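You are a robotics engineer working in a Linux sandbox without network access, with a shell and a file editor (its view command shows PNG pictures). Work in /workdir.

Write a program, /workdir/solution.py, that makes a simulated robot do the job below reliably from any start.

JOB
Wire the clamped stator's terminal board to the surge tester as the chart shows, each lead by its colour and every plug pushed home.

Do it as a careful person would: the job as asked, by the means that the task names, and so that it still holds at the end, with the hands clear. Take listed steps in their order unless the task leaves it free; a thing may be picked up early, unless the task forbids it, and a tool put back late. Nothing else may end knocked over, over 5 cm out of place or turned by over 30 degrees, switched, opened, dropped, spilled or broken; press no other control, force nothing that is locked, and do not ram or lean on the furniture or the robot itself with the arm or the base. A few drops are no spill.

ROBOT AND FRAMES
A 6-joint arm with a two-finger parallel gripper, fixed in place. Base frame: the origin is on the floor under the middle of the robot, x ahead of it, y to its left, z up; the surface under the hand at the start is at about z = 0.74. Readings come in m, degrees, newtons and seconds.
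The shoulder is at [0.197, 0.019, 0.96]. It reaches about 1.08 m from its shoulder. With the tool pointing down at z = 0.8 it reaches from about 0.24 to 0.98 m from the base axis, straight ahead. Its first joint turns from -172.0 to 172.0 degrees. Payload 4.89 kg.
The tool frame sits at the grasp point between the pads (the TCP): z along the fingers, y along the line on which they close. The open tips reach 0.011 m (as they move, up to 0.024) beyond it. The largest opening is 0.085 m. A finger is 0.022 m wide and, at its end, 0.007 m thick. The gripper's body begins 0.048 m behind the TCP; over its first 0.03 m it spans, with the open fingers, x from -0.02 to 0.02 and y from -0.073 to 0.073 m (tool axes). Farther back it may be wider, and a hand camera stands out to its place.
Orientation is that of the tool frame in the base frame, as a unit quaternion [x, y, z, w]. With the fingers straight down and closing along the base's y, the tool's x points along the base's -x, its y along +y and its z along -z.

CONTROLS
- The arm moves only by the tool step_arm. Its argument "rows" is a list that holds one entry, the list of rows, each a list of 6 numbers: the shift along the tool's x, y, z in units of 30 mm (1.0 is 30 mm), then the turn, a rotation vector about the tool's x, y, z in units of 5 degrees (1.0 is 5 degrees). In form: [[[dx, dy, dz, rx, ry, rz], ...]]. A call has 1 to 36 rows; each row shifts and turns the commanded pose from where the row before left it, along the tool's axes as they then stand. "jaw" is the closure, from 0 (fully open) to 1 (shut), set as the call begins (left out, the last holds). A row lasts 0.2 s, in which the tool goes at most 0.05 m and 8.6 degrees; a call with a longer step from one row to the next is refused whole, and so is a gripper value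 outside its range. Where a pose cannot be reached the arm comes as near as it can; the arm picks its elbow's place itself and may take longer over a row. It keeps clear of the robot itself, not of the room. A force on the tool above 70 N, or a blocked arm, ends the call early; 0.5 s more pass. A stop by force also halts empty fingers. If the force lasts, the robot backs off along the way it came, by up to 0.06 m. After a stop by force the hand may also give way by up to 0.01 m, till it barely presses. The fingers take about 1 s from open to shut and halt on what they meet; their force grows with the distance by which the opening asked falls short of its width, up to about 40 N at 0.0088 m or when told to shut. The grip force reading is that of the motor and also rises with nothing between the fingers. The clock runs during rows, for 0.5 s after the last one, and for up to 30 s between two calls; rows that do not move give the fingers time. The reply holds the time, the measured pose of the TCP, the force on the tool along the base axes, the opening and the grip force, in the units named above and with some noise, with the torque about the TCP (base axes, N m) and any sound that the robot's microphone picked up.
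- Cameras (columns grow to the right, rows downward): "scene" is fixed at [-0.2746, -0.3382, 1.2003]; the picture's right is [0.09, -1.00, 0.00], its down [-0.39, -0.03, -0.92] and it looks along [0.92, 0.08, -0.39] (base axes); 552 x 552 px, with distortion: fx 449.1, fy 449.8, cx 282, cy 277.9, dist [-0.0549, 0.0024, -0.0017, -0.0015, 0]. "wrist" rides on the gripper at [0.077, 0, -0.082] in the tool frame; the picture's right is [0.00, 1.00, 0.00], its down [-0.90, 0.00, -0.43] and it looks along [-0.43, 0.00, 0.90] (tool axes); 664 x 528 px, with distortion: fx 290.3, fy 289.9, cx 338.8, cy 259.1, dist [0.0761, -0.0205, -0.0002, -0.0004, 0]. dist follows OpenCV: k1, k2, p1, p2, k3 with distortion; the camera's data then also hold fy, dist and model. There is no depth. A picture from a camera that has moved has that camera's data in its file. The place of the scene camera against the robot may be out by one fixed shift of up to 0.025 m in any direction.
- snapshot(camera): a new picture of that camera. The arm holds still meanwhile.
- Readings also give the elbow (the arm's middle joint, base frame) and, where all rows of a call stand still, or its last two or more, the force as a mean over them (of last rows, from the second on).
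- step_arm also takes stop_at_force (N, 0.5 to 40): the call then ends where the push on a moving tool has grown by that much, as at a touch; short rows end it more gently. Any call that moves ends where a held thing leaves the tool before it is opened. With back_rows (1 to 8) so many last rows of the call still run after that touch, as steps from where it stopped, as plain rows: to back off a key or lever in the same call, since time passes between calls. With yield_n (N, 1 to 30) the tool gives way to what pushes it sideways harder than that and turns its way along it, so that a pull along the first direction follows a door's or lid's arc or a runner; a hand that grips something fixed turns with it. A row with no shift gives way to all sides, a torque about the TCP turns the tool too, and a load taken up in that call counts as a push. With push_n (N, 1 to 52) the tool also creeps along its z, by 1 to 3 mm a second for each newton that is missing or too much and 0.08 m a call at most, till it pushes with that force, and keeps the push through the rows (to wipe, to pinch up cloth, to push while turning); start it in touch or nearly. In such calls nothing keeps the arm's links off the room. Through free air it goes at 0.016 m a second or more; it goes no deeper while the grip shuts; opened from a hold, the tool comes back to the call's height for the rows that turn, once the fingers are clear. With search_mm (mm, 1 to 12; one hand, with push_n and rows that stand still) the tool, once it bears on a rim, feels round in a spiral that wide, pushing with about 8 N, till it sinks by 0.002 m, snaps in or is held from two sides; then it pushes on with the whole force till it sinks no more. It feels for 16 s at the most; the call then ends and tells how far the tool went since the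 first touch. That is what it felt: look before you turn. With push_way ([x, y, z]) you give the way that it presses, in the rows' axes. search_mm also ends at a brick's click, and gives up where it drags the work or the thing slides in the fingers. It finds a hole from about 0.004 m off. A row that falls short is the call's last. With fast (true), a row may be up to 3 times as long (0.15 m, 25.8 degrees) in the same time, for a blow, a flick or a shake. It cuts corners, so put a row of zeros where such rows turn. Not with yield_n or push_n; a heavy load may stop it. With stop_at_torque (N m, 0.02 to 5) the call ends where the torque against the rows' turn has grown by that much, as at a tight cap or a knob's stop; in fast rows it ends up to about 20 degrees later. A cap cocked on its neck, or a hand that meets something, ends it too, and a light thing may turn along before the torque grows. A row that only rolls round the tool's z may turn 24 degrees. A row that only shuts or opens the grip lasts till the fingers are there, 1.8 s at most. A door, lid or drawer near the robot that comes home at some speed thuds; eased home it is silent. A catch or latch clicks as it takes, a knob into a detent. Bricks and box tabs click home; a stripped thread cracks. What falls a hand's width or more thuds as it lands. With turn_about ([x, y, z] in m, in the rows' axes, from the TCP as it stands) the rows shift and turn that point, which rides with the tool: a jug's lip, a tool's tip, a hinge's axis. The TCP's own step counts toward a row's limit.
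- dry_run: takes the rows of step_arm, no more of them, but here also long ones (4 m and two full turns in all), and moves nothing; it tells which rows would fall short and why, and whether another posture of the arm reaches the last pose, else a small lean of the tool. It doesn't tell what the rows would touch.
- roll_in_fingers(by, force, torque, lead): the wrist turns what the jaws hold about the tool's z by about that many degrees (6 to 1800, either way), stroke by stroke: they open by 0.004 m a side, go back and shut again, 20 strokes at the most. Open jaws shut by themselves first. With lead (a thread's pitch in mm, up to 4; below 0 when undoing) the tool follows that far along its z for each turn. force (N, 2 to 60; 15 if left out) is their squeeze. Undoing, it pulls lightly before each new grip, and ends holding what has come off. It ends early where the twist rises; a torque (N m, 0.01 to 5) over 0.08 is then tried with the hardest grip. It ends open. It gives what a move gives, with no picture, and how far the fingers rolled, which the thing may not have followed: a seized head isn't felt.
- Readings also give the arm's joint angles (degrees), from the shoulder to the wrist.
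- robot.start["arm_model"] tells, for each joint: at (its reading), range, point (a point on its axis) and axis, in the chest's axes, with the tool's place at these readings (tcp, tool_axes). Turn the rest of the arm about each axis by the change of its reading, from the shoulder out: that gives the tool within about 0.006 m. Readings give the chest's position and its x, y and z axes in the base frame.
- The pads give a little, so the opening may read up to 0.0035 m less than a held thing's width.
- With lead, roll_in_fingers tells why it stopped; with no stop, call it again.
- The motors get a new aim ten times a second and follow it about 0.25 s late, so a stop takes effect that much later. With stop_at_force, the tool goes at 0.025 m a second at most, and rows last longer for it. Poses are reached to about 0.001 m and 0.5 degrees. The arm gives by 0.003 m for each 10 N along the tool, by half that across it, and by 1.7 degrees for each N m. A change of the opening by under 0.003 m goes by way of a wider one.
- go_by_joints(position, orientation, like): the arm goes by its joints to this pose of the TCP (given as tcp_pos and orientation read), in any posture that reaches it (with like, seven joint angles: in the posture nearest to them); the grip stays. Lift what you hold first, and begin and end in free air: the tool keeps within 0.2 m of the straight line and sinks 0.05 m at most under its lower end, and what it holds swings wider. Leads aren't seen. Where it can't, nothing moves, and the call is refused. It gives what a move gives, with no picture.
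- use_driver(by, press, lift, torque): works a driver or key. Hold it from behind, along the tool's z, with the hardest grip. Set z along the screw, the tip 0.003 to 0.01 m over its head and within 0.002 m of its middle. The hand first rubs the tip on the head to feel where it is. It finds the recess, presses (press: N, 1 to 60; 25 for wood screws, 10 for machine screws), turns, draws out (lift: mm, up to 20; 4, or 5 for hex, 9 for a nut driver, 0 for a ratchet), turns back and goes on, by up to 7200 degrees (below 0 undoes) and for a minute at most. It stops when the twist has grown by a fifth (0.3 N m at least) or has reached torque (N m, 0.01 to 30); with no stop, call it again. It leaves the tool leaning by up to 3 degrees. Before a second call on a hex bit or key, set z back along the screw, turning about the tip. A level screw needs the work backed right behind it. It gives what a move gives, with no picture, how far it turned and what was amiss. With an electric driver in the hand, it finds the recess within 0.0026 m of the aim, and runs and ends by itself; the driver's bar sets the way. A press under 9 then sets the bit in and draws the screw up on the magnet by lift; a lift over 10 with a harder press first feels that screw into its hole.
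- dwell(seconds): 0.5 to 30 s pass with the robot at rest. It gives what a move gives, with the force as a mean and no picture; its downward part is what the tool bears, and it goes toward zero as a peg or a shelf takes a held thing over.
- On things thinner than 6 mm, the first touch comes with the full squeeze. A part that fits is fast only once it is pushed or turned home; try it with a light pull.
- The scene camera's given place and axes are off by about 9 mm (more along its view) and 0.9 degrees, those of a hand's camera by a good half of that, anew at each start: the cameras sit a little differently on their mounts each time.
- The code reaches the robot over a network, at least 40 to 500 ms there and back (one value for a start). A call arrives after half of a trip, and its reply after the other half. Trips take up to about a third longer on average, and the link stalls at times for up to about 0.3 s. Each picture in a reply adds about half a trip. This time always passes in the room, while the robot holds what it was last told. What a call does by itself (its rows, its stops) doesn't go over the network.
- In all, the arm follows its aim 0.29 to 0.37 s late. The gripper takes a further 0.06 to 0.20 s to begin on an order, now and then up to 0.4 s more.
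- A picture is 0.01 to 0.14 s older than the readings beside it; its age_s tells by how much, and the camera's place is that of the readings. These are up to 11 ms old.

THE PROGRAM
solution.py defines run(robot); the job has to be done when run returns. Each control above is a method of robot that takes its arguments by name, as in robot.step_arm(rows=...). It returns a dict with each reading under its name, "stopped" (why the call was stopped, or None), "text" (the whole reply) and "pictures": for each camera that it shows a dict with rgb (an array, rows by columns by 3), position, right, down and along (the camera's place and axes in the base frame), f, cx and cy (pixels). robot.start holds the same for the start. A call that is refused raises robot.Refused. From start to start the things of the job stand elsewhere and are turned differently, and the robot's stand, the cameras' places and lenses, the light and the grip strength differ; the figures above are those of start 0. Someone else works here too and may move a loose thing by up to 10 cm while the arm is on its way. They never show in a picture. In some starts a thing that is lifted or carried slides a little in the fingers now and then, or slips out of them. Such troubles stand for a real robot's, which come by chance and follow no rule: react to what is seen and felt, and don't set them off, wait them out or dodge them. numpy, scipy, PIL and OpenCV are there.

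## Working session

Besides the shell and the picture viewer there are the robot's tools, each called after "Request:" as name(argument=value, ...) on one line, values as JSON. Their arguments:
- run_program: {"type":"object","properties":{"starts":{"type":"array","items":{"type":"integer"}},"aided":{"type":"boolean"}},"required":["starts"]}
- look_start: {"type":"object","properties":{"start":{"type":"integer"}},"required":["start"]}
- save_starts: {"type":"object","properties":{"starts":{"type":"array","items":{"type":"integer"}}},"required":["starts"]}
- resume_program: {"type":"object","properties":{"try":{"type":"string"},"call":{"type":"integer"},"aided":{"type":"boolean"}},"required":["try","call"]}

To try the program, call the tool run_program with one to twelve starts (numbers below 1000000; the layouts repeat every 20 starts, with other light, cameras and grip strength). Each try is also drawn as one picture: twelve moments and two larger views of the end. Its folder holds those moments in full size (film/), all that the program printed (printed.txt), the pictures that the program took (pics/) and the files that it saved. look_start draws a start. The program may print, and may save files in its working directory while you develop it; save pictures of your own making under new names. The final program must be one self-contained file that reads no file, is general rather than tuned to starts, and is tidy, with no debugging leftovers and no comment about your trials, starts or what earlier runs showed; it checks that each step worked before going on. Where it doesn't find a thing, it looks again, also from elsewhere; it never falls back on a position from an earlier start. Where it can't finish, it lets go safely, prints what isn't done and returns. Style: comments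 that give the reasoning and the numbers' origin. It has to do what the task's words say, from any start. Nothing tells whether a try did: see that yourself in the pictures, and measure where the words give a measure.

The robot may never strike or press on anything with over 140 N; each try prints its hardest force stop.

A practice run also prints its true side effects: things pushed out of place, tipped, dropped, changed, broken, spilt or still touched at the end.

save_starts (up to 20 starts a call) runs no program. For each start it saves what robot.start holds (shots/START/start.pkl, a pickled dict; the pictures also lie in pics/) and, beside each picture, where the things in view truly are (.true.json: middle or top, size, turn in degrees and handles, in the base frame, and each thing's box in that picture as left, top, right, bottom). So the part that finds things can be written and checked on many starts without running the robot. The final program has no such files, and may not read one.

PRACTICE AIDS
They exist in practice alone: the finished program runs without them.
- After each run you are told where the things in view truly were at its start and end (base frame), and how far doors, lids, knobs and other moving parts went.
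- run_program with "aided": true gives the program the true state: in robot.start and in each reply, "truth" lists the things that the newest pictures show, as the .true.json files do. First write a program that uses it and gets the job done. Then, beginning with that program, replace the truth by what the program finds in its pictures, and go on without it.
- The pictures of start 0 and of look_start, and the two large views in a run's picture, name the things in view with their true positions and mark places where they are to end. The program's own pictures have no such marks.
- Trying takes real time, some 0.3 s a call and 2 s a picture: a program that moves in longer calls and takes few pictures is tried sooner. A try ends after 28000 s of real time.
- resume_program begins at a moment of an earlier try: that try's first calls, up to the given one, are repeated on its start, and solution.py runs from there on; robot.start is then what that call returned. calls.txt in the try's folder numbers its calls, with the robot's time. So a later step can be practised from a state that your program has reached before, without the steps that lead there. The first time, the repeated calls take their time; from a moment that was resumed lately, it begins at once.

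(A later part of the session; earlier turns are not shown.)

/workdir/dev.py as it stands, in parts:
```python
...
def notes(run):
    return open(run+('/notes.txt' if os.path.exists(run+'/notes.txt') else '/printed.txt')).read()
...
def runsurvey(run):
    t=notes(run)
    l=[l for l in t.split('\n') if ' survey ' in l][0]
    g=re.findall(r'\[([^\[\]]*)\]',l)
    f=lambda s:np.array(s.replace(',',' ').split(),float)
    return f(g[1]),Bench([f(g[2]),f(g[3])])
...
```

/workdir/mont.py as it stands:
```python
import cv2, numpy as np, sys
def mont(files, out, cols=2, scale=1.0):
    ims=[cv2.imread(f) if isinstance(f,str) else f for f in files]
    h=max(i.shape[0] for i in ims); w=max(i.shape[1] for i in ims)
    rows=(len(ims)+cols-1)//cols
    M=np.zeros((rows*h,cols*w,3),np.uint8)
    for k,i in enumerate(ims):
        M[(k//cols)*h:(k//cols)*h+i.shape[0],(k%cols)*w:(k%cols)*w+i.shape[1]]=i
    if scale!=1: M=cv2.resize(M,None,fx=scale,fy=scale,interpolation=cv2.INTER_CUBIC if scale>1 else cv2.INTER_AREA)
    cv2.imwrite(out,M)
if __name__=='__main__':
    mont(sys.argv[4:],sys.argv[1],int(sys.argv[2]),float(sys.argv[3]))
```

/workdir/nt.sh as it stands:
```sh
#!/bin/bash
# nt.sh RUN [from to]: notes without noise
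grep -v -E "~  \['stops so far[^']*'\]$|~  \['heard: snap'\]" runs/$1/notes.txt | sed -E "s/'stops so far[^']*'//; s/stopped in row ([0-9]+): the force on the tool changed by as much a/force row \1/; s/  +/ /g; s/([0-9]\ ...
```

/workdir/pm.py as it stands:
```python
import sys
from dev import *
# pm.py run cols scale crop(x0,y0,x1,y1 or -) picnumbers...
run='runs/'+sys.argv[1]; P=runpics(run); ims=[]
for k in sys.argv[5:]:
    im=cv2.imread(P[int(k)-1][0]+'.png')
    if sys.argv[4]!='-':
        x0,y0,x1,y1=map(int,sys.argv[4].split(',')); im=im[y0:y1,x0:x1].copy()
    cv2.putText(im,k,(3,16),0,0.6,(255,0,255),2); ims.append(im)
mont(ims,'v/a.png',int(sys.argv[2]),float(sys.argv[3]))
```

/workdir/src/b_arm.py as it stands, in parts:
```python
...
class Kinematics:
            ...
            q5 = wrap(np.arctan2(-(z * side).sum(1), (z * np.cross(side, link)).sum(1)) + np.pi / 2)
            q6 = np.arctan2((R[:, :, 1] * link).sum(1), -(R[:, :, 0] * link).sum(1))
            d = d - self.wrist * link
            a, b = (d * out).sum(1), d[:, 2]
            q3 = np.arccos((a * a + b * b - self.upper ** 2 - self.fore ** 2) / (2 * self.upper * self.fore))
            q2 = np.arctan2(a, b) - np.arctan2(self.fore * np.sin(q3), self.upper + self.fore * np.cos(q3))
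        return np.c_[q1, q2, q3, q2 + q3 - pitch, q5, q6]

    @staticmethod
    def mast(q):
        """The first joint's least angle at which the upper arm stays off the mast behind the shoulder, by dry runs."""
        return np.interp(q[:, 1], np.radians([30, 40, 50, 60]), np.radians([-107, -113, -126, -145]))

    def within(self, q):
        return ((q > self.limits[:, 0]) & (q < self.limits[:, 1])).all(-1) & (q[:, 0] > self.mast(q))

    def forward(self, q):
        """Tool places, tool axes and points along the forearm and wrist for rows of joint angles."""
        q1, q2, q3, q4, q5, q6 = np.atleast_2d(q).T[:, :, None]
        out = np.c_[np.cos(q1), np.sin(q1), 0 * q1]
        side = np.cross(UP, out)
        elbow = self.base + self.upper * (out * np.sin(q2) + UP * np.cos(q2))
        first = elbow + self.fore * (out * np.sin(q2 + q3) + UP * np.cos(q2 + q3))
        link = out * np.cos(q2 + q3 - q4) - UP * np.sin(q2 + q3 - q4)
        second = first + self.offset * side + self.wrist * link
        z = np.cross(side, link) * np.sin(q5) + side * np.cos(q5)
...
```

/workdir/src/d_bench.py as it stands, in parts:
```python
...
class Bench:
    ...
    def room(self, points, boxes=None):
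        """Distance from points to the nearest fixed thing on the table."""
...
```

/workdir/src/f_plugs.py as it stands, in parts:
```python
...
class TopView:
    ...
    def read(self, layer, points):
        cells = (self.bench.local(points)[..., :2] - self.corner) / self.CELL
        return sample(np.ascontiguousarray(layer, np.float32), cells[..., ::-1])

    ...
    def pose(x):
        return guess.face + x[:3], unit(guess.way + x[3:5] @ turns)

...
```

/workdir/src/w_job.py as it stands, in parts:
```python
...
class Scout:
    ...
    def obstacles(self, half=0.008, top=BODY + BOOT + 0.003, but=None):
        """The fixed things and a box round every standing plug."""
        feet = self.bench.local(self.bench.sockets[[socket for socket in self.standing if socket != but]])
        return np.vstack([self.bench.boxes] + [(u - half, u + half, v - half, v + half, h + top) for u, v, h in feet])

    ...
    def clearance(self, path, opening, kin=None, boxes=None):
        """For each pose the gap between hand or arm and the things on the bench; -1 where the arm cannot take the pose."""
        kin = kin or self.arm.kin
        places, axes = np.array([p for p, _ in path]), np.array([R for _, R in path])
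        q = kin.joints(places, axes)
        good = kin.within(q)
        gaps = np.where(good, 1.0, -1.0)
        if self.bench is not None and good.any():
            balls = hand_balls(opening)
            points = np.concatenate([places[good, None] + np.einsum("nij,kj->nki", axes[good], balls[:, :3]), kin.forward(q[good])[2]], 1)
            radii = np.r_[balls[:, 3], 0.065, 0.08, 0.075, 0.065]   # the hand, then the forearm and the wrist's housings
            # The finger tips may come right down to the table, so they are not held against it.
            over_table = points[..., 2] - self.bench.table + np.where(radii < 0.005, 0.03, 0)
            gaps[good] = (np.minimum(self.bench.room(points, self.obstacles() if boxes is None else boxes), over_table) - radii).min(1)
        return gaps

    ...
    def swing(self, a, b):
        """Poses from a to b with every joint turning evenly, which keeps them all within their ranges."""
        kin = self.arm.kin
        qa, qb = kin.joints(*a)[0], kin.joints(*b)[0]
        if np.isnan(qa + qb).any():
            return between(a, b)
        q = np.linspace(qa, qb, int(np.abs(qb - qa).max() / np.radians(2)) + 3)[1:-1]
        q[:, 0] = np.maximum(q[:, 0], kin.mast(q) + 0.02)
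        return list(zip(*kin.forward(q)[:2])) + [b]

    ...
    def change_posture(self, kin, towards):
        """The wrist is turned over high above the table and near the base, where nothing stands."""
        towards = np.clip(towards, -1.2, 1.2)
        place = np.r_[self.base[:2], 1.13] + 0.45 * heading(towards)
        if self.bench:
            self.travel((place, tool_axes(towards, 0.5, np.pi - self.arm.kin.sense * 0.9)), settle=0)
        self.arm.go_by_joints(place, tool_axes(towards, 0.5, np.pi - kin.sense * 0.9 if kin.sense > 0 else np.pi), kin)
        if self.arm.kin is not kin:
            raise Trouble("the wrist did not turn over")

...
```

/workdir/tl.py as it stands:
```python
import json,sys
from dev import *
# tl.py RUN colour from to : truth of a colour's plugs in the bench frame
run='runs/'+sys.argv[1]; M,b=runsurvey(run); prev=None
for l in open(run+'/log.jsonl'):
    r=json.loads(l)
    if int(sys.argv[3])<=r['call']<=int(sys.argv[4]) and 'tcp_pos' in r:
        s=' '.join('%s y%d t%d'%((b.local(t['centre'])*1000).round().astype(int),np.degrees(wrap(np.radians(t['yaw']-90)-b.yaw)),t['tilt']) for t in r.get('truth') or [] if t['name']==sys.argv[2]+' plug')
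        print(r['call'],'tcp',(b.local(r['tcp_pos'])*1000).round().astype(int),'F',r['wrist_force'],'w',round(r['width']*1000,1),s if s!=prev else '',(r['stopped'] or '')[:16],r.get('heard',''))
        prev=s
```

```bash
cd /workdir && python3 tl.py 013_start7 white 254 300 | cut -c1-150; ./nt.sh 013_start10 262 275 | cut -c1-140;  ./nt.sh 013_start19 288 301 | cut -c1-140; python3 pm.py 013_start7 4 1.3 220,150,470,420 58 59 60 61;  cp v/a.png v/b.png; python3 pm.py 013_start2 4 1.3 220,150,470,420 19 20 21 25;python3 -c "
import cv2,numpy as np
cv2.imwrite('v/a.png',np.vstack([cv2.imread('v/%s.png'%k) for k in 'ba']))"
```

```text
254 tcp [187 408  25] F [0.1, -0.4, -0.4] w 23.9 [218 441   6] y166 t90 [209 404   6] y166 t90  
255 tcp [187 408  25] F [0.5, -0.2, -0.1] w 14.8 [218 441   6] y166 t90 [208 403   7] y166 t90  
256 tcp [ 20  33 214] F [-0.6, 0.2, 0.1] w 14.8 [ 32 355   7] y-105 t90 [ 26  49 192] y69 t8  
258 tcp [  0  32 199] F [0.1, -1.1, 0.3] w 14.8 [ 32 355   7] y-105 t90 [  7  49 176] y69 t8  
260 tcp [ 20  32 199] F [-0.6, -0.3, -0.3] w 14.8 [ 32 355   7] y-105 t90 [ 26  49 177] y69 t8  
261 tcp [21 33 98] F [0.4, -0.1, -0.2] w 14.8 [ 34 355   7] y-105 t90 [28 49 76] y69 t8  
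262 tcp [21 32 90] F [-0.4, 0.6, 1.2] w 14.8 [ 34 355   7] y-105 t90 [27 49 68] y69 t9 stopped in row 6 
263 tcp [22 34 89] F [-0.8, 0.3, 0.7] w 14.8 [ 34 355   7] y-105 t90 [28 51 67] y68 t10 stopped in row 7 
264 tcp [21 31 89] F [0.3, 0.8, 0.8] w 14.8 [ 34 355   7] y-105 t90 [26 46 68] y68 t12 stopped in row 7 
265 tcp [21 34 89] F [0.1, 0.1, 1.0] w 14.8 [ 34 355   7] y-105 t90 [27 50 67] y69 t13 stopped in row 8 
266 tcp [22 31 89] F [0.3, -0.1, -0.3] w 14.8 [ 34 355   7] y-105 t90 [27 47 67] y69 t15 stopped in row 8 
267 tcp [24 34 88] F [-0.5, -0.1, 0.4] w 15.3 [ 34 355   7] y-105 t90 [29 50 67] y68 t17 stopped in row 8 
268 tcp [20 32 88] F [0.2, 0.4, 0.3] w 15.3 [ 34 355   7] y-105 t90 [24 47 67] y68 t20 stopped in row 9 
269 tcp [22 32 88] F [0.4, 0.4, -0.7] w 15.3 [ 34 355   7] y-105 t90 [28 46 66] y67 t22 stopped in row 9 
270 tcp [22 37 87] F [-0.4, 0.2, 0.5] w 14.9 [ 34 354   7] y-105 t90 [27 51 66] y67 t24 stopped in row 9 
271 tcp [20 33 86] F [-0.7, -0.4, -0.7] w 14.9 [ 34 354   7] y-105 t90 [26 47 66] y66 t27 stopped in row 1 
272 tcp [20 29 85] F [0.3, 0.7, 0.1] w 14.9 [ 34 354   7] y-105 t90 [25 44 65] y65 t29 stopped in row 1 
273 tcp [22 36 84] F [-0.1, -0.1, 0.5] w 14.9 [ 34 354   7] y-105 t90 [27 50 64] y65 t32 stopped in row 1 
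274 tcp [23 37 75] F [4.0, 2.6, 13.4] w 14.9 [ 34 354   7] y-105 t90 [27 50 58] y63 t51  
275 tcp [22 37 71] F [4.4, 0.2, 11.0] w 14.9 [ 36 354   7] y-109 t90 [27 50 55] y64 t59  
276 tcp [23 37 67] F [2.3, 0.7, 8.8] w 14.9 [ 36 354   7] y-109 t90 [28 49 52] y64 t65  
277 tcp [22 36 84] F [0.1, -0.3, 0.3] w 14.9 [ 36 354   7] y-109 t90 [27 49 69] y64 t66  
278 tcp [33 47 82] F [1.1, -0.8, -0.2] w 14.9 [ 36 354   7] y-112 t90 [37 60 67] y65 t66  
279 tcp [22 36 85] F [0.7, 0.0, 1.0] w 14.9 [ 36 354   7] y-112 t90 [27 49 70] y65 t66  
280 tcp [21 36 81] F [-0.1, -0.1, 0.0] w 14.9 [ 36 354   7] y-112 t90 [26 49 65] y65 t66  
281 tcp [22 36 68] F [0.4, -0.5, 1.1] w 14.9 [ 36 354   7] y-112 t90 [26 49 53] y65 t66  
282 tcp [21 36 67] F [-0.1, 0.0, 2.8] w 14.9 [ 36 354   7] y-112 t90 [26 49 52] y65 t66  
283 tcp [22 36 67] F [0.0, 0.6, 7.1] w 14.9   
284 tcp [22 37 83] F [0.0, -0.1, -0.6] w 14.9 [ 36 354   7] y-112 t90 [26 49 68] y65 t66  
285 tcp [ 1 36 82] F [1.9, -0.9, 0.4] w 14.9 [ 36 354   7] y-112 t90 [ 5 49 67] y65 t66  
286 tcp [22 36 84] F [-0.5, 0.5, 0.1] w 14.9 [ 36 354   7] y-112 t90 [26 49 69] y65 t66  
287 tcp [22 37 80] F [0.6, 0.1, 0.7] w 14.9 [ 36 354   7] y-112 t90 [26 49 65] y65 t66  
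288 tcp [21 36 69] F [0.3, -0.6, -0.3] w 14.9 [ 36 354   7] y-112 t90 [26 49 54] y65 t66  
289 tcp [21 36 67] F [0.3, -0.2, 0.4] w 14.9 [ 36 354   7] y-112 t90 [26 49 52] y65 t66  
290 tcp [22 36 66] F [0.3, 1.5, 6.3] w 14.9 [ 36 354   7] y-112 t90 [26 49 51] y65 t67  
291 tcp [21 36 94] F [0.6, -0.6, -0.4] w 14.9 [ 36 354   7] y-112 t90 [26 49 79] y65 t67  
292 tcp [ 21  36 212] F [0.2, 0.0, -1.2] w 14.9 [ 37 354   7] y-112 t90 [ 26  49 197] y65 t66  
294 tcp [  1  36 197] F [-0.1, 0.4, -0.8] w 14.9 [ 35 355   7] y-111 t90 [  7  49 182] y65 t66  
296 tcp [ 27  35 197] F [-0.3, -0.3, -0.9] w 14.9 [ 35 355   7] y-111 t90 [ 27  44 179] y87 t81  
297 tcp [27 35 94] F [0.1, -0.1, 0.1] w 14.9 [ 37 355   7] y-111 t90 [27 44 76] y87 t81  
298 tcp [27 36 76] F [0.3, -1.0, 2.4] w 14.9 [ 37 354   7] y-112 t90 [28 45 59] y87 t81  
299 tcp [27 36 66] F [-0.6, -0.5, 5.2] w 14.9 [ 37 354   7] y-113 t90 [28 45 48] y87 t81  
300 tcp [27 36 66] F [1.0, -0.9, 9.6] w 14.9   
[264 p56 t866.9] seen whi 1.00 3.9, whi 0.97 4.5, []
[264 p56 t866.9] == white 2 connect 2 0
[264 p56 t866.9] plan 1 35.0 70.0 [0.186 0.391 0.007 ]
[270 p57 t888.7] near 1.0 [-0.390 0.836 0.625] -0.003
[273 p57 t895.8] grip 0.014 [-0.07 0.09 -0.02]
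[273 p57 t895.8] trouble there is no way from here to the socket
[290 p60 t967.3] seen whi 1.00 5.0, whi 0.97 4.0, []
[292 p61 t971.5] == white 2 connect 2 1
[292 p61 t971.5] plan 1 40.0 70.0 [0.100 0.335 0.006]
[294 p62 t976.8] near 0.969 [-0.096 0.455 0.093] -0.028
[294 p62 t976.8] trouble there is no room for the hand at the plug
[297 p63 t982.1] seen whi 1.00 5.4, whi 0.94 5.1, []
[299 p64 t986.3] == white 2 connect 2 2
[299 p64 t986.3] plan 1 40.0 70.0 [0.099 0.335 0.006]
[301 p65 t991.5] near 0.969 [0.029 0.530 0.161] -0.028
[301 p65 t991.5] trouble there is no room for the hand at the plug
```

View /workdir/v/a.png

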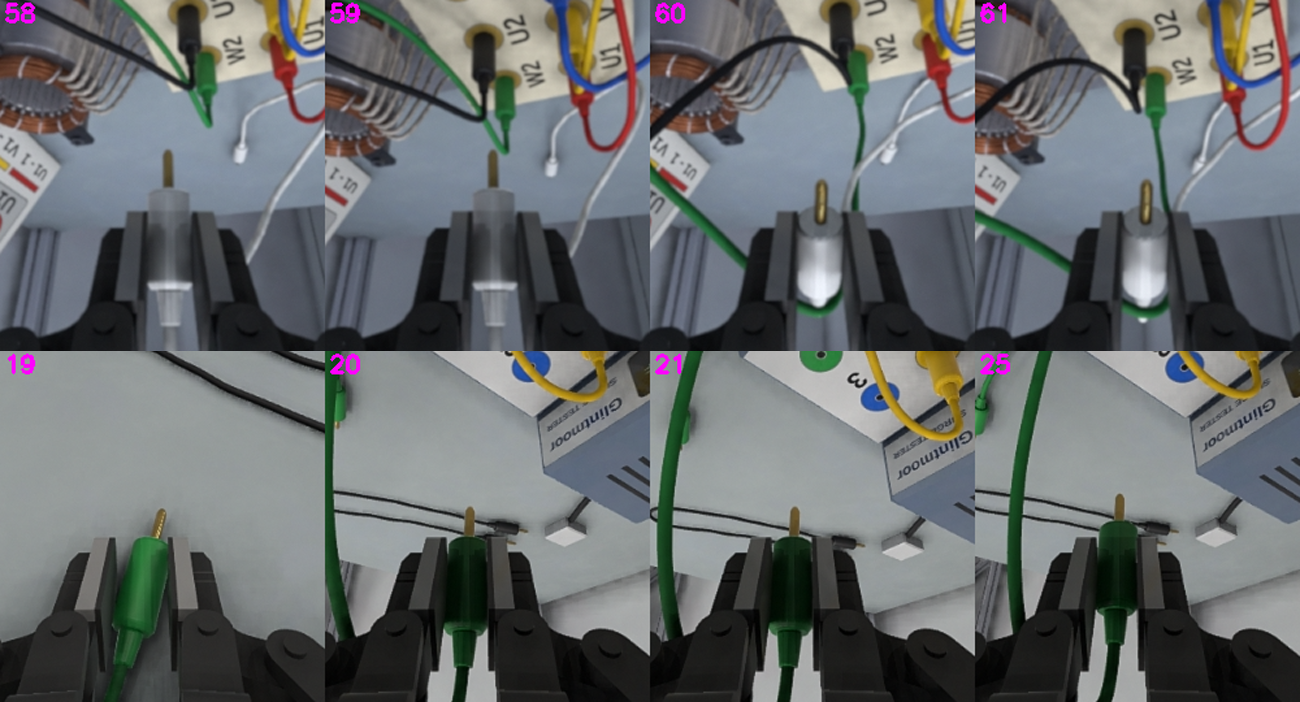

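```bash
cd /workdir && python3 - <<'E'
import re,glob
for f in sorted(glob.glob('runs/013_*/notes.txt')):
    if '18' in f: continue
    cur=[]
    for l in open(f):
        m=re.search(r'\] (in|home|held|rake) ?(.*)',l)
        if not m: 
            if 'seen' in l and cur:
                if sum(c[0]=='i' for c in cur)>2 or any(c[0]=='R' for c in cur): print(f[5:16],' '.join(cur))
                cur=[]
            continue
        g=[[float(x) for x in s.split()] for s in re.findall(r'\[([^\[\]]*)\]',m.group(2))]
        if m.group(1)=='in': cur.append('i%.1f'%g[1][2])
        elif m.group(1)=='home': cur.append('h%.1f/%.0f/%s'%(g[0][2],g[1][2],l.split()[-1]))
        elif m.group(1)=='held': cur.append('H(%s)'%','.join('%.0f'%float(x) for x in l.split()[-3:]))
        else: cur.append('R')
E
python3 pm.py 013_start16 3 0.75 - 9 13 17 21 26 30
```

```text
013_start10 H(-1,-0,1) i15.1 i15.6 i15.4 i6.1 h-0.8/15/1
013_start10 H(-1,-0,1) i14.9 i15.5 i5.9 h-0.9/16/1
013_start10 H(-1,-1,1) i15.7 i15.7 i7.3 h-0.2/17/1
013_start10 H(-1,-1,1) i15.4 i15.1 i15.3 i5.9 h-0.7/16/1
013_start13 H(1,-5,1) H(1,-0,1) i28.0 i28.1 i27.9 i28.1 i28.0 i28.0 i27.6 i22.1 i19.1 i19.0 i18.7 i19.0 i19.1 i19.1 i19.2 i17.9 i17.8 i17.5 H(-3,14,1) i5.9 h-1.3/17/1
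013_start13 H(0,-4,0) i14.3 i15.1 i10.7 i8.6 h-1.0/12/1 h-1.1/20/1
013_start13 H(-2,6,-1) i14.8 i14.9 i14.9 i15.0 i14.9 i15.0 i14.9 i15.1 i15.1 i15.0 i15.0 i15.0 i15.1 i15.1 i14.9 i15.1 i15.1 i15.2 H(-1,-1,-4) i15.3 i15.1 i15.4 i15.1 i15.3 i15.5 i15.2 i15.5 i14.1 i15.6 i9.6 h-0.1/21/1
013_start14 H(-3,-1,-1) i14.6 i14.6 i14.6 i14.3 i14.5 i5.2 h-1.2/14/1
013_start16 H(-6,-0,-0) i14.0 i14.2 i14.3 i14.1 i14.3 i13.9 i8.3 h-1.4/15/1
013_start17 H(3,5,-0) i15.5 i14.9 i15.1 i15.2 i15.0 i15.1 i14.9 i15.0 i15.0 i15.0 i15.1 i15.0 i14.9 i15.0 i14.9 i14.7 i14.9 i14.8 H(8,0,0) i8.3 h0.4/18/0 h-1.6/19/1
013_start17 H(0,0,0) i11.7 i16.1 i16.2 i10.1 h-0.0/15/1
013_start19 H(0,-0,1) i15.5 i15.6 i6.2 h-0.4/15/1
013_start2/ H(-3,2,-1) i16.5 i16.4 i16.2 i7.2 h0.3/17/1
013_start2/ H(6,-1,-0) i15.4 i15.3 i6.8 h-0.6/14/1
013_start4/ H(-1,-0,0) i13.8 i12.7 i15.0 i14.7 i14.4 i14.8 i5.4 h-1.7/13/1
013_start5/ H(-3,-0,0) i15.1 i15.5 i6.0 h-0.5/12/1
013_start5/ H(-2,-0,0) i15.7 i16.2 i16.5 i15.9 i14.1 i15.9 i13.8 i15.3 i16.5 i13.5 i16.0 i13.6 i12.5 i16.6 i16.0 i12.0 i16.0 i15.8 H(3,-0,-0) i16.1 i15.9 i11.5 i16.3 i16.1 i16.2 i15.7 i16.0 i16.1 i11.6 i16.0 i11.3 i15.9 i16.1 i15.9 i15.8 i16.0 i15.3 H(4,-0,-0) i11.3 i16.1 i15.7 i12.0 i16.1 i15.9 i15.8 i15.8 i9.9 h4.1/25/0 R i10.0 h1.7/20/0 h-0.2/22/1
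013_start5/ H(-1,-1,0) i8.1 h2.1/17/0 h1.6/21/0 R i5.3 h1.9/19/0 h1.3/24/0 R i6.4 h2.1/19/0 h1.6/23/0 H(0,-1,-0) i5.0 h0.3/10/1 h-0.8/15/1
013_start7/ H(-1,-1,1) i14.1 i14.5 i6.3 h-1.1/12/1
013_start7/ H(5,-1,1) i15.3 i14.9 i14.9 i14.7 i14.4 i13.9 i13.4 i13.0 i12.3 i11.6 i10.8 i9.9 h0.1/14/0 h-3.9/12/0 h-7.6/9/0 R i6.0 h-6.2/-0/0 h-7.6/3/0 h-7.8/7/0 R i5.7 h-5.9/0/0 h-7.9/1/0 h-8.3/7/0 H(-15,-6,2) i3.8 h-6.7/5/0 h-6.8/10/0 h-7.2/15/0 R i4.1 h-7.3/2/0 h-7.4/7/0 h-7.4/12/0 R i4.3 h-7.3/2/0 h-7.4/8/0 h-7.4/12/0 H(-3,0,2) i-0.1 h-7.3/12/0 h-7.4/17/0 h-7.4/23/0 R i3.6 h-7.2/3/0 h-7.2/7/0 h-7.3/14/0 R i4.4 h-7.1/2/0 h-7.2/7/0 h-7.5/12/0 H(-7,1,2)
013_start9/ H(-2,-1,0) i15.4 i14.8 i15.3 i6.6 h-0.7/14/1
013_start9/ H(-1,-1,-0) i12.9 i15.6 i15.7 i9.5 h0.3/23/1
013_start9/ H(0,-1,-1) i14.4 i14.4 i6.4 h-0.7/14/1
```

View /workdir/v/a.png

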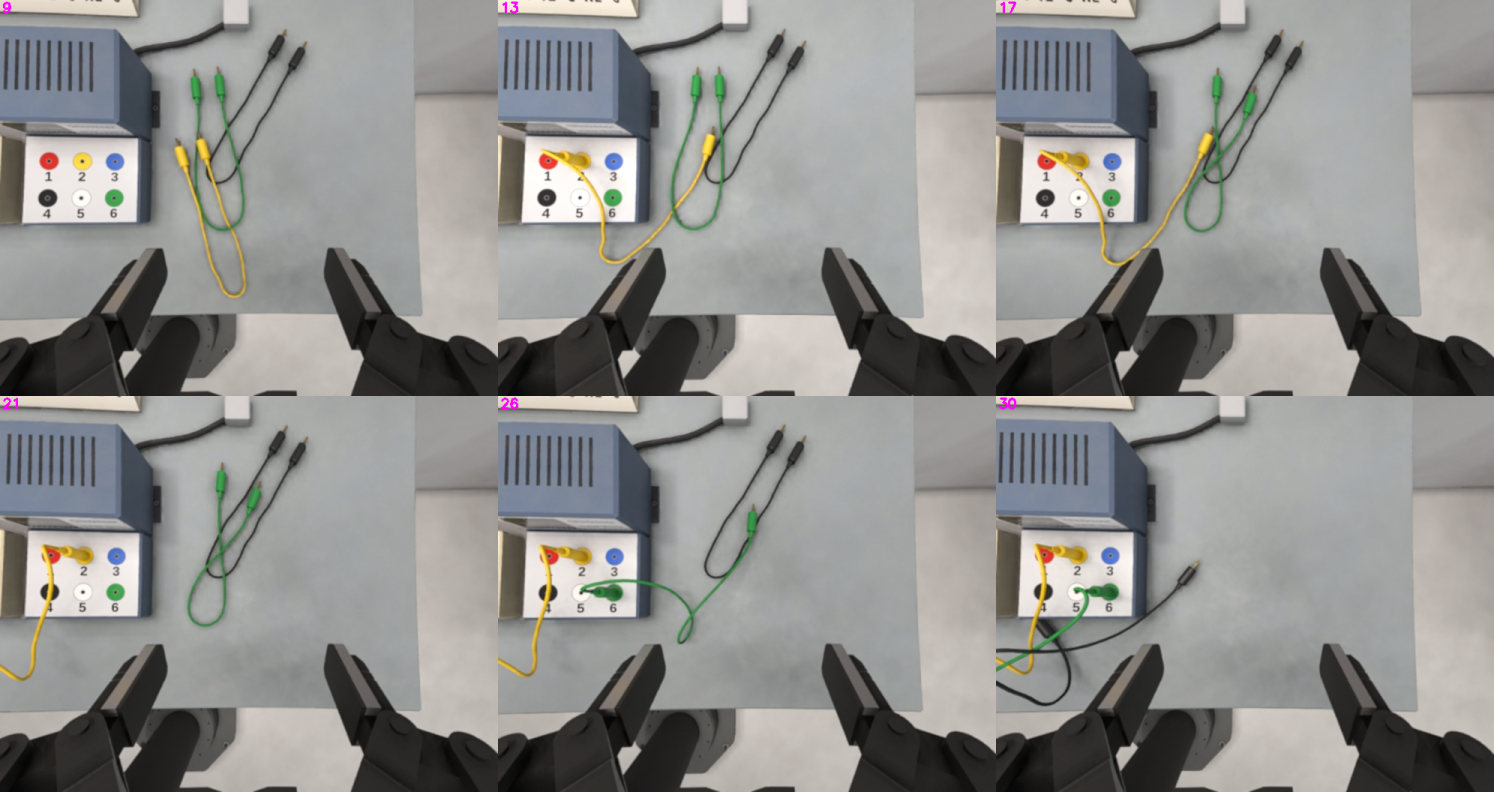

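```bash
cd /workdir && cat > t25.py <<'E'
import sys
from dev import *
for run in sorted(glob.glob('runs/%s_*'%sys.argv[1])):
    M,b=runsurvey(run)
    L={json.loads(l)['call']:json.loads(l) for l in open(run+'/log.jsonl')}
    out=[];col=None
    for l in open(run+'/notes.txt'):
        w=l.split(); n=int(w[0][1:])
        if w[3]=='==': col=w[4]; way=w[6]
        if w[3]=='grip' and float(w[4])>0.01: g=(n,float(w[4]))
        if w[3]=='held' and g:
            a,c=L[g[0]].get('truth'),L[n-1].get('truth')
            def leads(T): return {t['name'].split()[0]:np.array(t['centre']) for t in T or [] if t['name'].endswith('lead')}
            A,C=leads(a),leads(c)
            d={k:np.linalg.norm(A[k]-C[k]) for k in A if k in C and k!=col}
            k=max(d,key=d.get) if d else '-'
            ws=[L[i]['width'] for i in range(g[0],n) if 'width' in L[i]]
            out.append('%s%.1f/%.1f%s'%(col[0],g[1]*1000,ws[-1]*1000,'(%s %d @%d)'%(k[:3],d[k]*1000,g[0]) if d and d[k]>0.04 else '')); g=None
    print(run[5:],' '.join(out))
E
python3 t25.py 013
```

```text
013_start10 y14.8/14.8 y14.8/14.8 g14.7/14.7 g15.0/15.0 b14.8/14.8 b14.9/14.9 r14.6/14.6 r14.8/14.8 b14.6/14.6 b15.4/15.4 w14.9/14.9 w14.7/14.7
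013_start13 y14.7/14.7 y14.6/14.6 g15.0/15.0 g15.3/15.2 b14.8/14.8 b14.9/14.9 b14.8/14.8 b15.5/15.5 r14.8/14.8 r15.0/15.0 w14.6/14.6 w14.6/14.6
013_start14 y14.8/14.8 b15.0/15.0 g14.9/15.1(bla 45 @98) b15.5/14.7(gre 131 @118) g14.8/14.8 y14.8/14.8 b14.6/14.6(red 44 @285) r14.7/14.7 b14.9/14.9(whi 247 @356) y15.2/14.9
013_start16 y14.7/14.7 y14.9/14.9 g15.1/15.1 g15.3/15.3(bla 294 @106) b14.9/14.9 b14.9/14.9 b14.7/14.7 b15.0/15.0 w14.7/14.7 w14.6/14.6 b14.8/14.8 b14.5/14.5
013_start17 y14.9/14.9 g14.8/14.8 b14.9/14.9 b14.7/14.7 g14.8/14.8 g14.7/14.7 y14.7/14.7 y14.7/15.2 b14.6/14.6 b14.8/14.8 r14.8/14.8 r14.8/14.8 w14.5/14.5
013_start18 g14.7/15.1 g14.7/14.7 g14.7/14.7 g14.8/14.8 g15.2/15.0 g14.7/14.7 b14.7/14.7 b14.8/14.8 y14.5/14.5 y14.5/14.5 r14.8/14.8(whi 46 @434) r14.7/14.7
013_start19 g14.7/14.7 g15.0/15.0 y15.1/15.1 y15.2/15.2 b14.7/14.7 b14.9/14.9 b14.9/14.9 b15.1/15.1 r14.8/14.8 r15.1/15.1 w14.9/14.9 w14.9/14.9
013_start2 y14.9/14.9 y14.7/14.7(gre 132 @41) g14.8/14.8 g14.6/14.6 g14.6/14.6 b14.7/14.7 b15.1/15.1 r15.0/15.0 r14.8/14.8 w14.6/14.6 w14.5/14.5 b14.9/14.9 b14.5/14.5
013_start4 y15.0/15.0 y14.9/14.9 g14.8/14.8 g14.9/14.9 b14.5/14.5 b14.7/14.7 b14.6/14.6 b15.0/15.0 r14.8/14.8 r15.0/15.0 w14.5/14.5 w14.9/14.9
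013_start5 y14.9/14.9 y15.0/15.0 y14.7/14.7 g14.9/14.9 g15.0/15.0 b14.8/14.8 b14.7/14.7 b15.0/15.0 b15.2/15.2 r15.2/14.8 r14.9/14.9 w14.8/14.8 w14.8/14.8
013_start7 y14.8/14.8 y15.0/15.0 g15.0/15.0 g15.0/15.0 b14.8/14.8 b14.8/15.4 b15.0/15.0 b14.7/14.7 r14.8/14.8 r14.8/14.8 w14.8/14.8 w14.8/14.8 w15.1/15.1
013_start9 g14.8/14.8 g14.6/14.6 y14.5/14.5 y15.0/15.0 b15.0/15.0 b15.1/15.1 b14.9/14.9 b14.8/14.8 r15.1/15.1 r14.6/14.6 w14.8/14.8 w14.6/14.6
```

```bash
cd /workdir && python3 pm.py 013_start14 4 0.75 - 26 27 75 76; cp v/a.png v/b.png; python3 pm.py 013_start2 4 0.75 - 12 13 14 16; cp v/a.png v/c.png;  python3 pm.py 013_start16 4 0.75 - 26 27 28 29; python3 -c "
import cv2,numpy as np
cv2.imwrite('v/a.png',np.vstack([cv2.imread('v/%s.png'%k) for k in 'bca']))"
```

```text
(no output)
```

View /workdir/v/a.png

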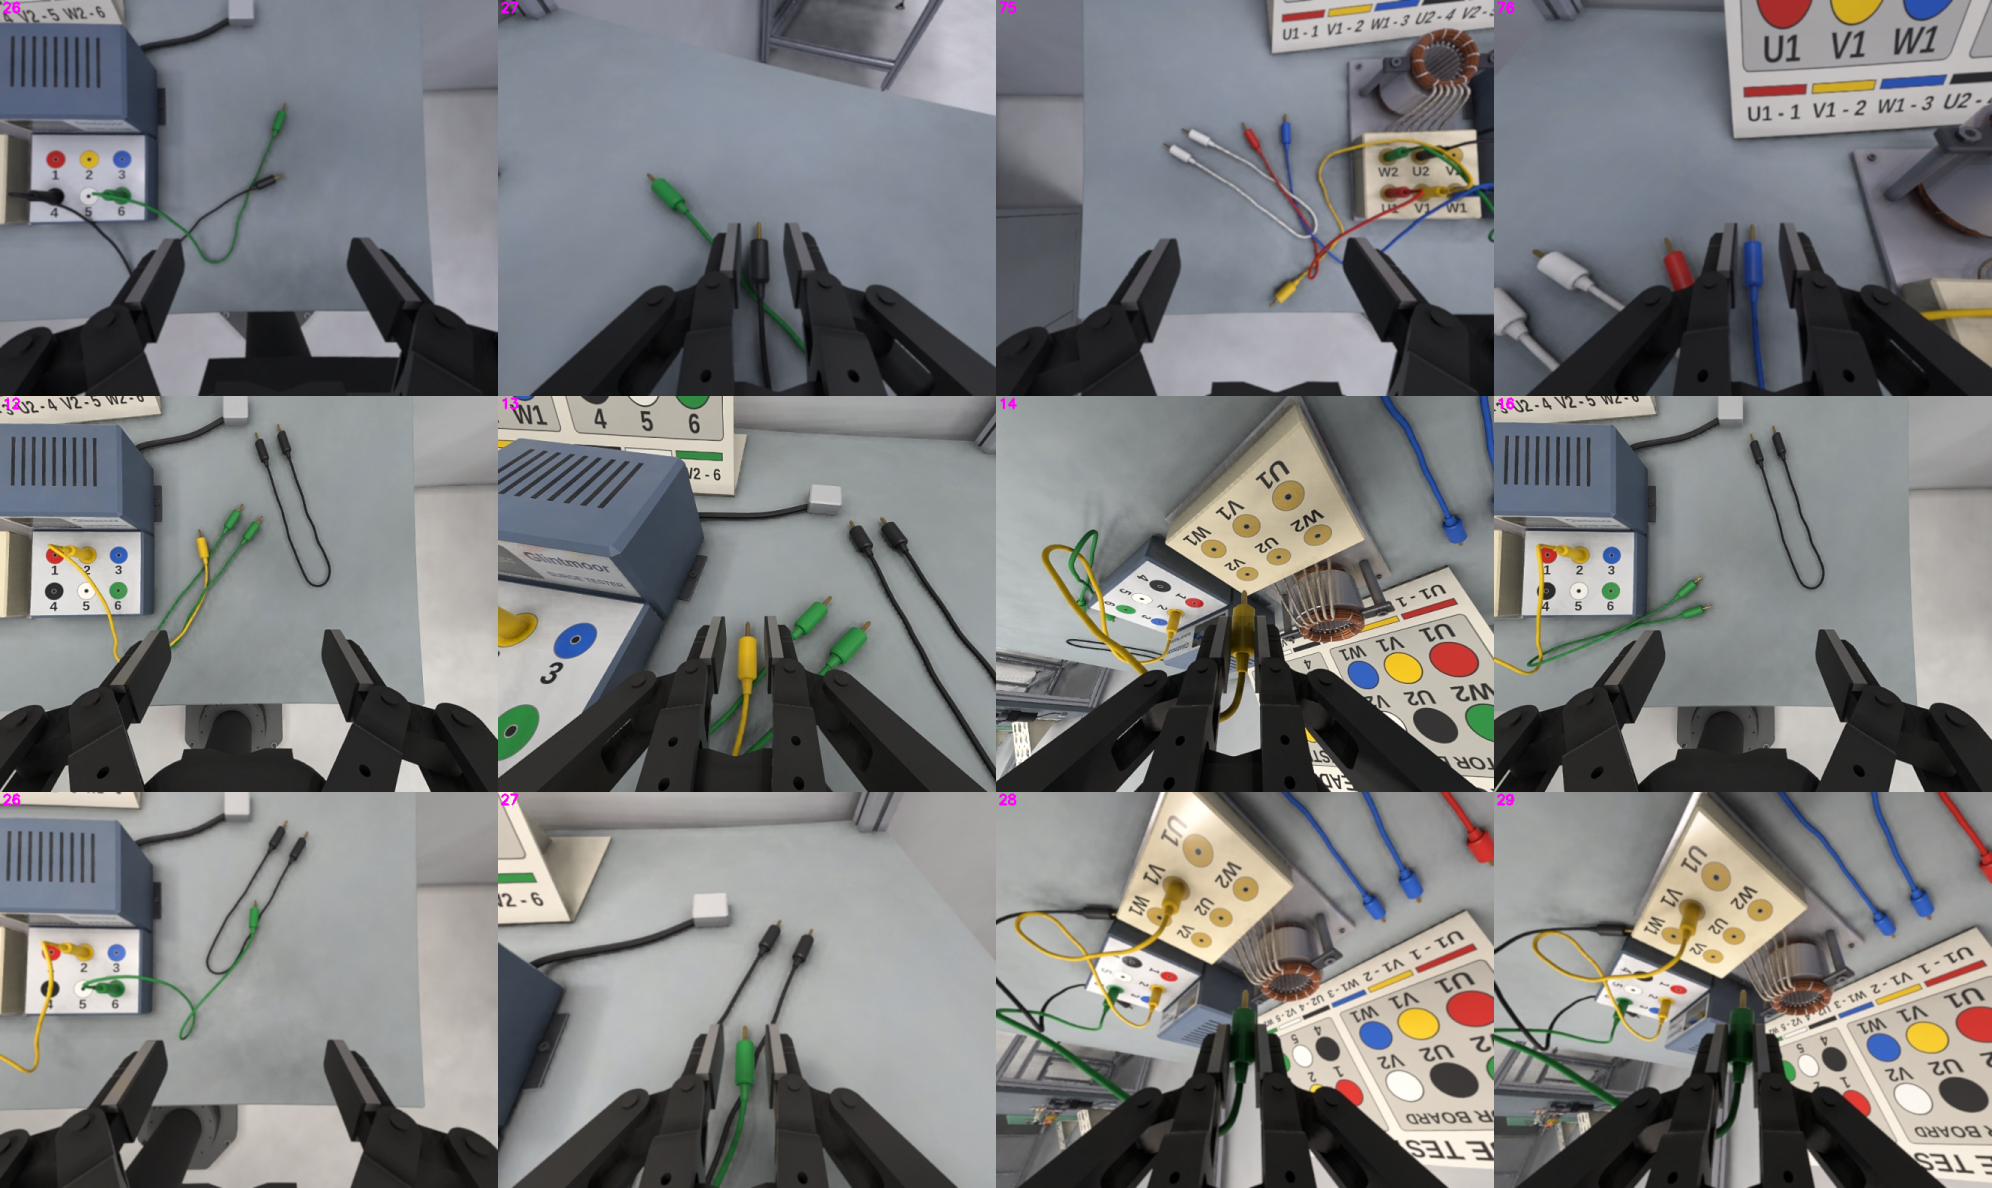

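```bash
cd /workdir && cp -r src src_old3 && cat mkres.py && python3 - <<'E'
import re
def sub(f,a,b,n=1):
    t=open(f).read(); assert t.count(a)>=1,(f,a); open(f,'w').write(t.replace(a,b) if n==0 else t.replace(a,b,n))
# --- kinematics: graded margins, mast on both sides
sub('src/b_arm.py','''    @staticmethod
    def mast(q):
        """The first joint's least angle at which the upper arm stays off the mast behind the shoulder, by dry runs."""
        return np.interp(q[:, 1], np.radians([30, 40, 50, 60]), np.radians([-107, -113, -126, -145]))

    def within(self, q):
        return ((q > self.limits[:, 0]) & (q < self.limits[:, 1])).all(-1) & (q[:, 0] > self.mast(q))
''','''    @staticmethod
    def mast(q):
        """The least angles of the first two joints at which the upper arm stays 3 degrees off the robot's mast (by dry runs)."""
        return np.c_[np.interp(q[:, 1], np.radians([30, 40, 50, 60]), np.radians([-107, -113, -126, -145])),
                     np.interp(q[:, 0], np.radians([20, 35, 60, 80, 130]), np.radians([-45, -17, -11, -9, 9]))]

    def margin(self, q):
        """How far the joints stay within their limits."""
        return np.nan_to_num(np.c_[q - self.limits[:, 0], self.limits[:, 1] - q, q[:, :2] - self.mast(q)].min(1), nan=-9)
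''')
sub('src/w_job.py','''        """For each pose the gap between hand or arm and the things on the bench; -1 where the arm cannot take the pose."""''',
'''        """For each pose the gap between hand or arm and the things on the bench.

        Near a joint's limit a degree counts as a millimetre, so that one margin serves for both."""''')
sub('src/w_job.py','''        good = kin.within(q)
        gaps = np.where(good, 1.0, -1.0)
''','''        margin = np.degrees(kin.margin(q)) / 1000
        gaps = np.where(margin > 0.004, 1.0, np.where(margin > -0.002, margin, -1.0))
        good = gaps > -1
''')
sub('src/w_job.py','''            gaps[good] = (np.minimum(self.bench.room(points, self.obstacles() if boxes is None else boxes), over_table) - radii).min(1)
''','''            room = np.minimum(self.bench.room(points, self.obstacles() if boxes is None else boxes), over_table)
            gaps[good] = np.minimum(gaps[good], (room - radii).min(1))
''')
sub('src/w_job.py','q[:, 0] = np.maximum(q[:, 0], kin.mast(q) + 0.02)','q[:, :2] = np.maximum(q[:, :2], kin.mast(q) + 0.075)')
sub('src/w_job.py','towards = np.clip(towards, -1.2, 1.2)','towards = np.clip(towards, -1.2, 0.7)   # farther left the elbow would meet the mast')
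E
grep -n "within\|mast" src/*.py t2[24].py
```

```text
import sys,re
from dev import *
# mkres.py RUN : header that restores the survey of a run
run='runs/'+sys.argv[1]; t=notes(run); l=[l for l in t.split('\n') if ' survey ' in l][0]
g=[np.array(x.replace(',',' ').split(),float).tolist() for x in re.findall(r'\[([^\[\]]*)\]',l)[1:4]]
import pickle; st=pickle.load(open('shots/%d/start.pkl'%(int(sys.argv[1].split('start')[1])%20),'rb'))
print('_M=np.array(%r); _P=[np.array(%r),np.array(%r)]'%tuple(g))
print('_AM=%r'%json.loads(json.dumps(st['arm_model'],default=lambda o:np.asarray(o).tolist())))
print('''def _restore(cls,robot):
    robot.start.setdefault('arm_model',_AM); J=cls(robot); J.arm.mount=_M; J.bench=Bench(_P); return J
_WANT=['green','black','white','red','yellow','blue','red','yellow','blue','black','white','green']''')
src/b_arm.py:59:    def mast(q):
src/b_arm.py:60:        """The least angles of the first two joints at which the upper arm stays 3 degrees off the robot's mast (by dry runs)."""
src/b_arm.py:65:        """How far the joints stay within their limits."""
src/b_arm.py:66:        return np.nan_to_num(np.c_[q - self.limits[:, 0], self.limits[:, 1] - q, q[:, :2] - self.mast(q)].min(1), nan=-9)
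src/c_sockets.py:107:    """The first board and tester that face the same way within a lead's span of each other, or None."""
src/f_plugs.py:163:    The quality is the share of outline points that found an edge within 0.5 mm or 0.7 pixels."""
src/w_job.py:92:        """Poses from a to b with every joint turning evenly, which keeps them all within their ranges."""
src/w_job.py:98:        q[:, :2] = np.maximum(q[:, :2], kin.mast(q) + 0.075)
src/w_job.py:153:        towards = np.clip(towards, -1.2, 0.7)   # farther left the elbow would meet the mast
src/x_hands.py:233:        # The pictures may be out by 5 degrees and 2 mm; within that, the grasp itself tells more.
```

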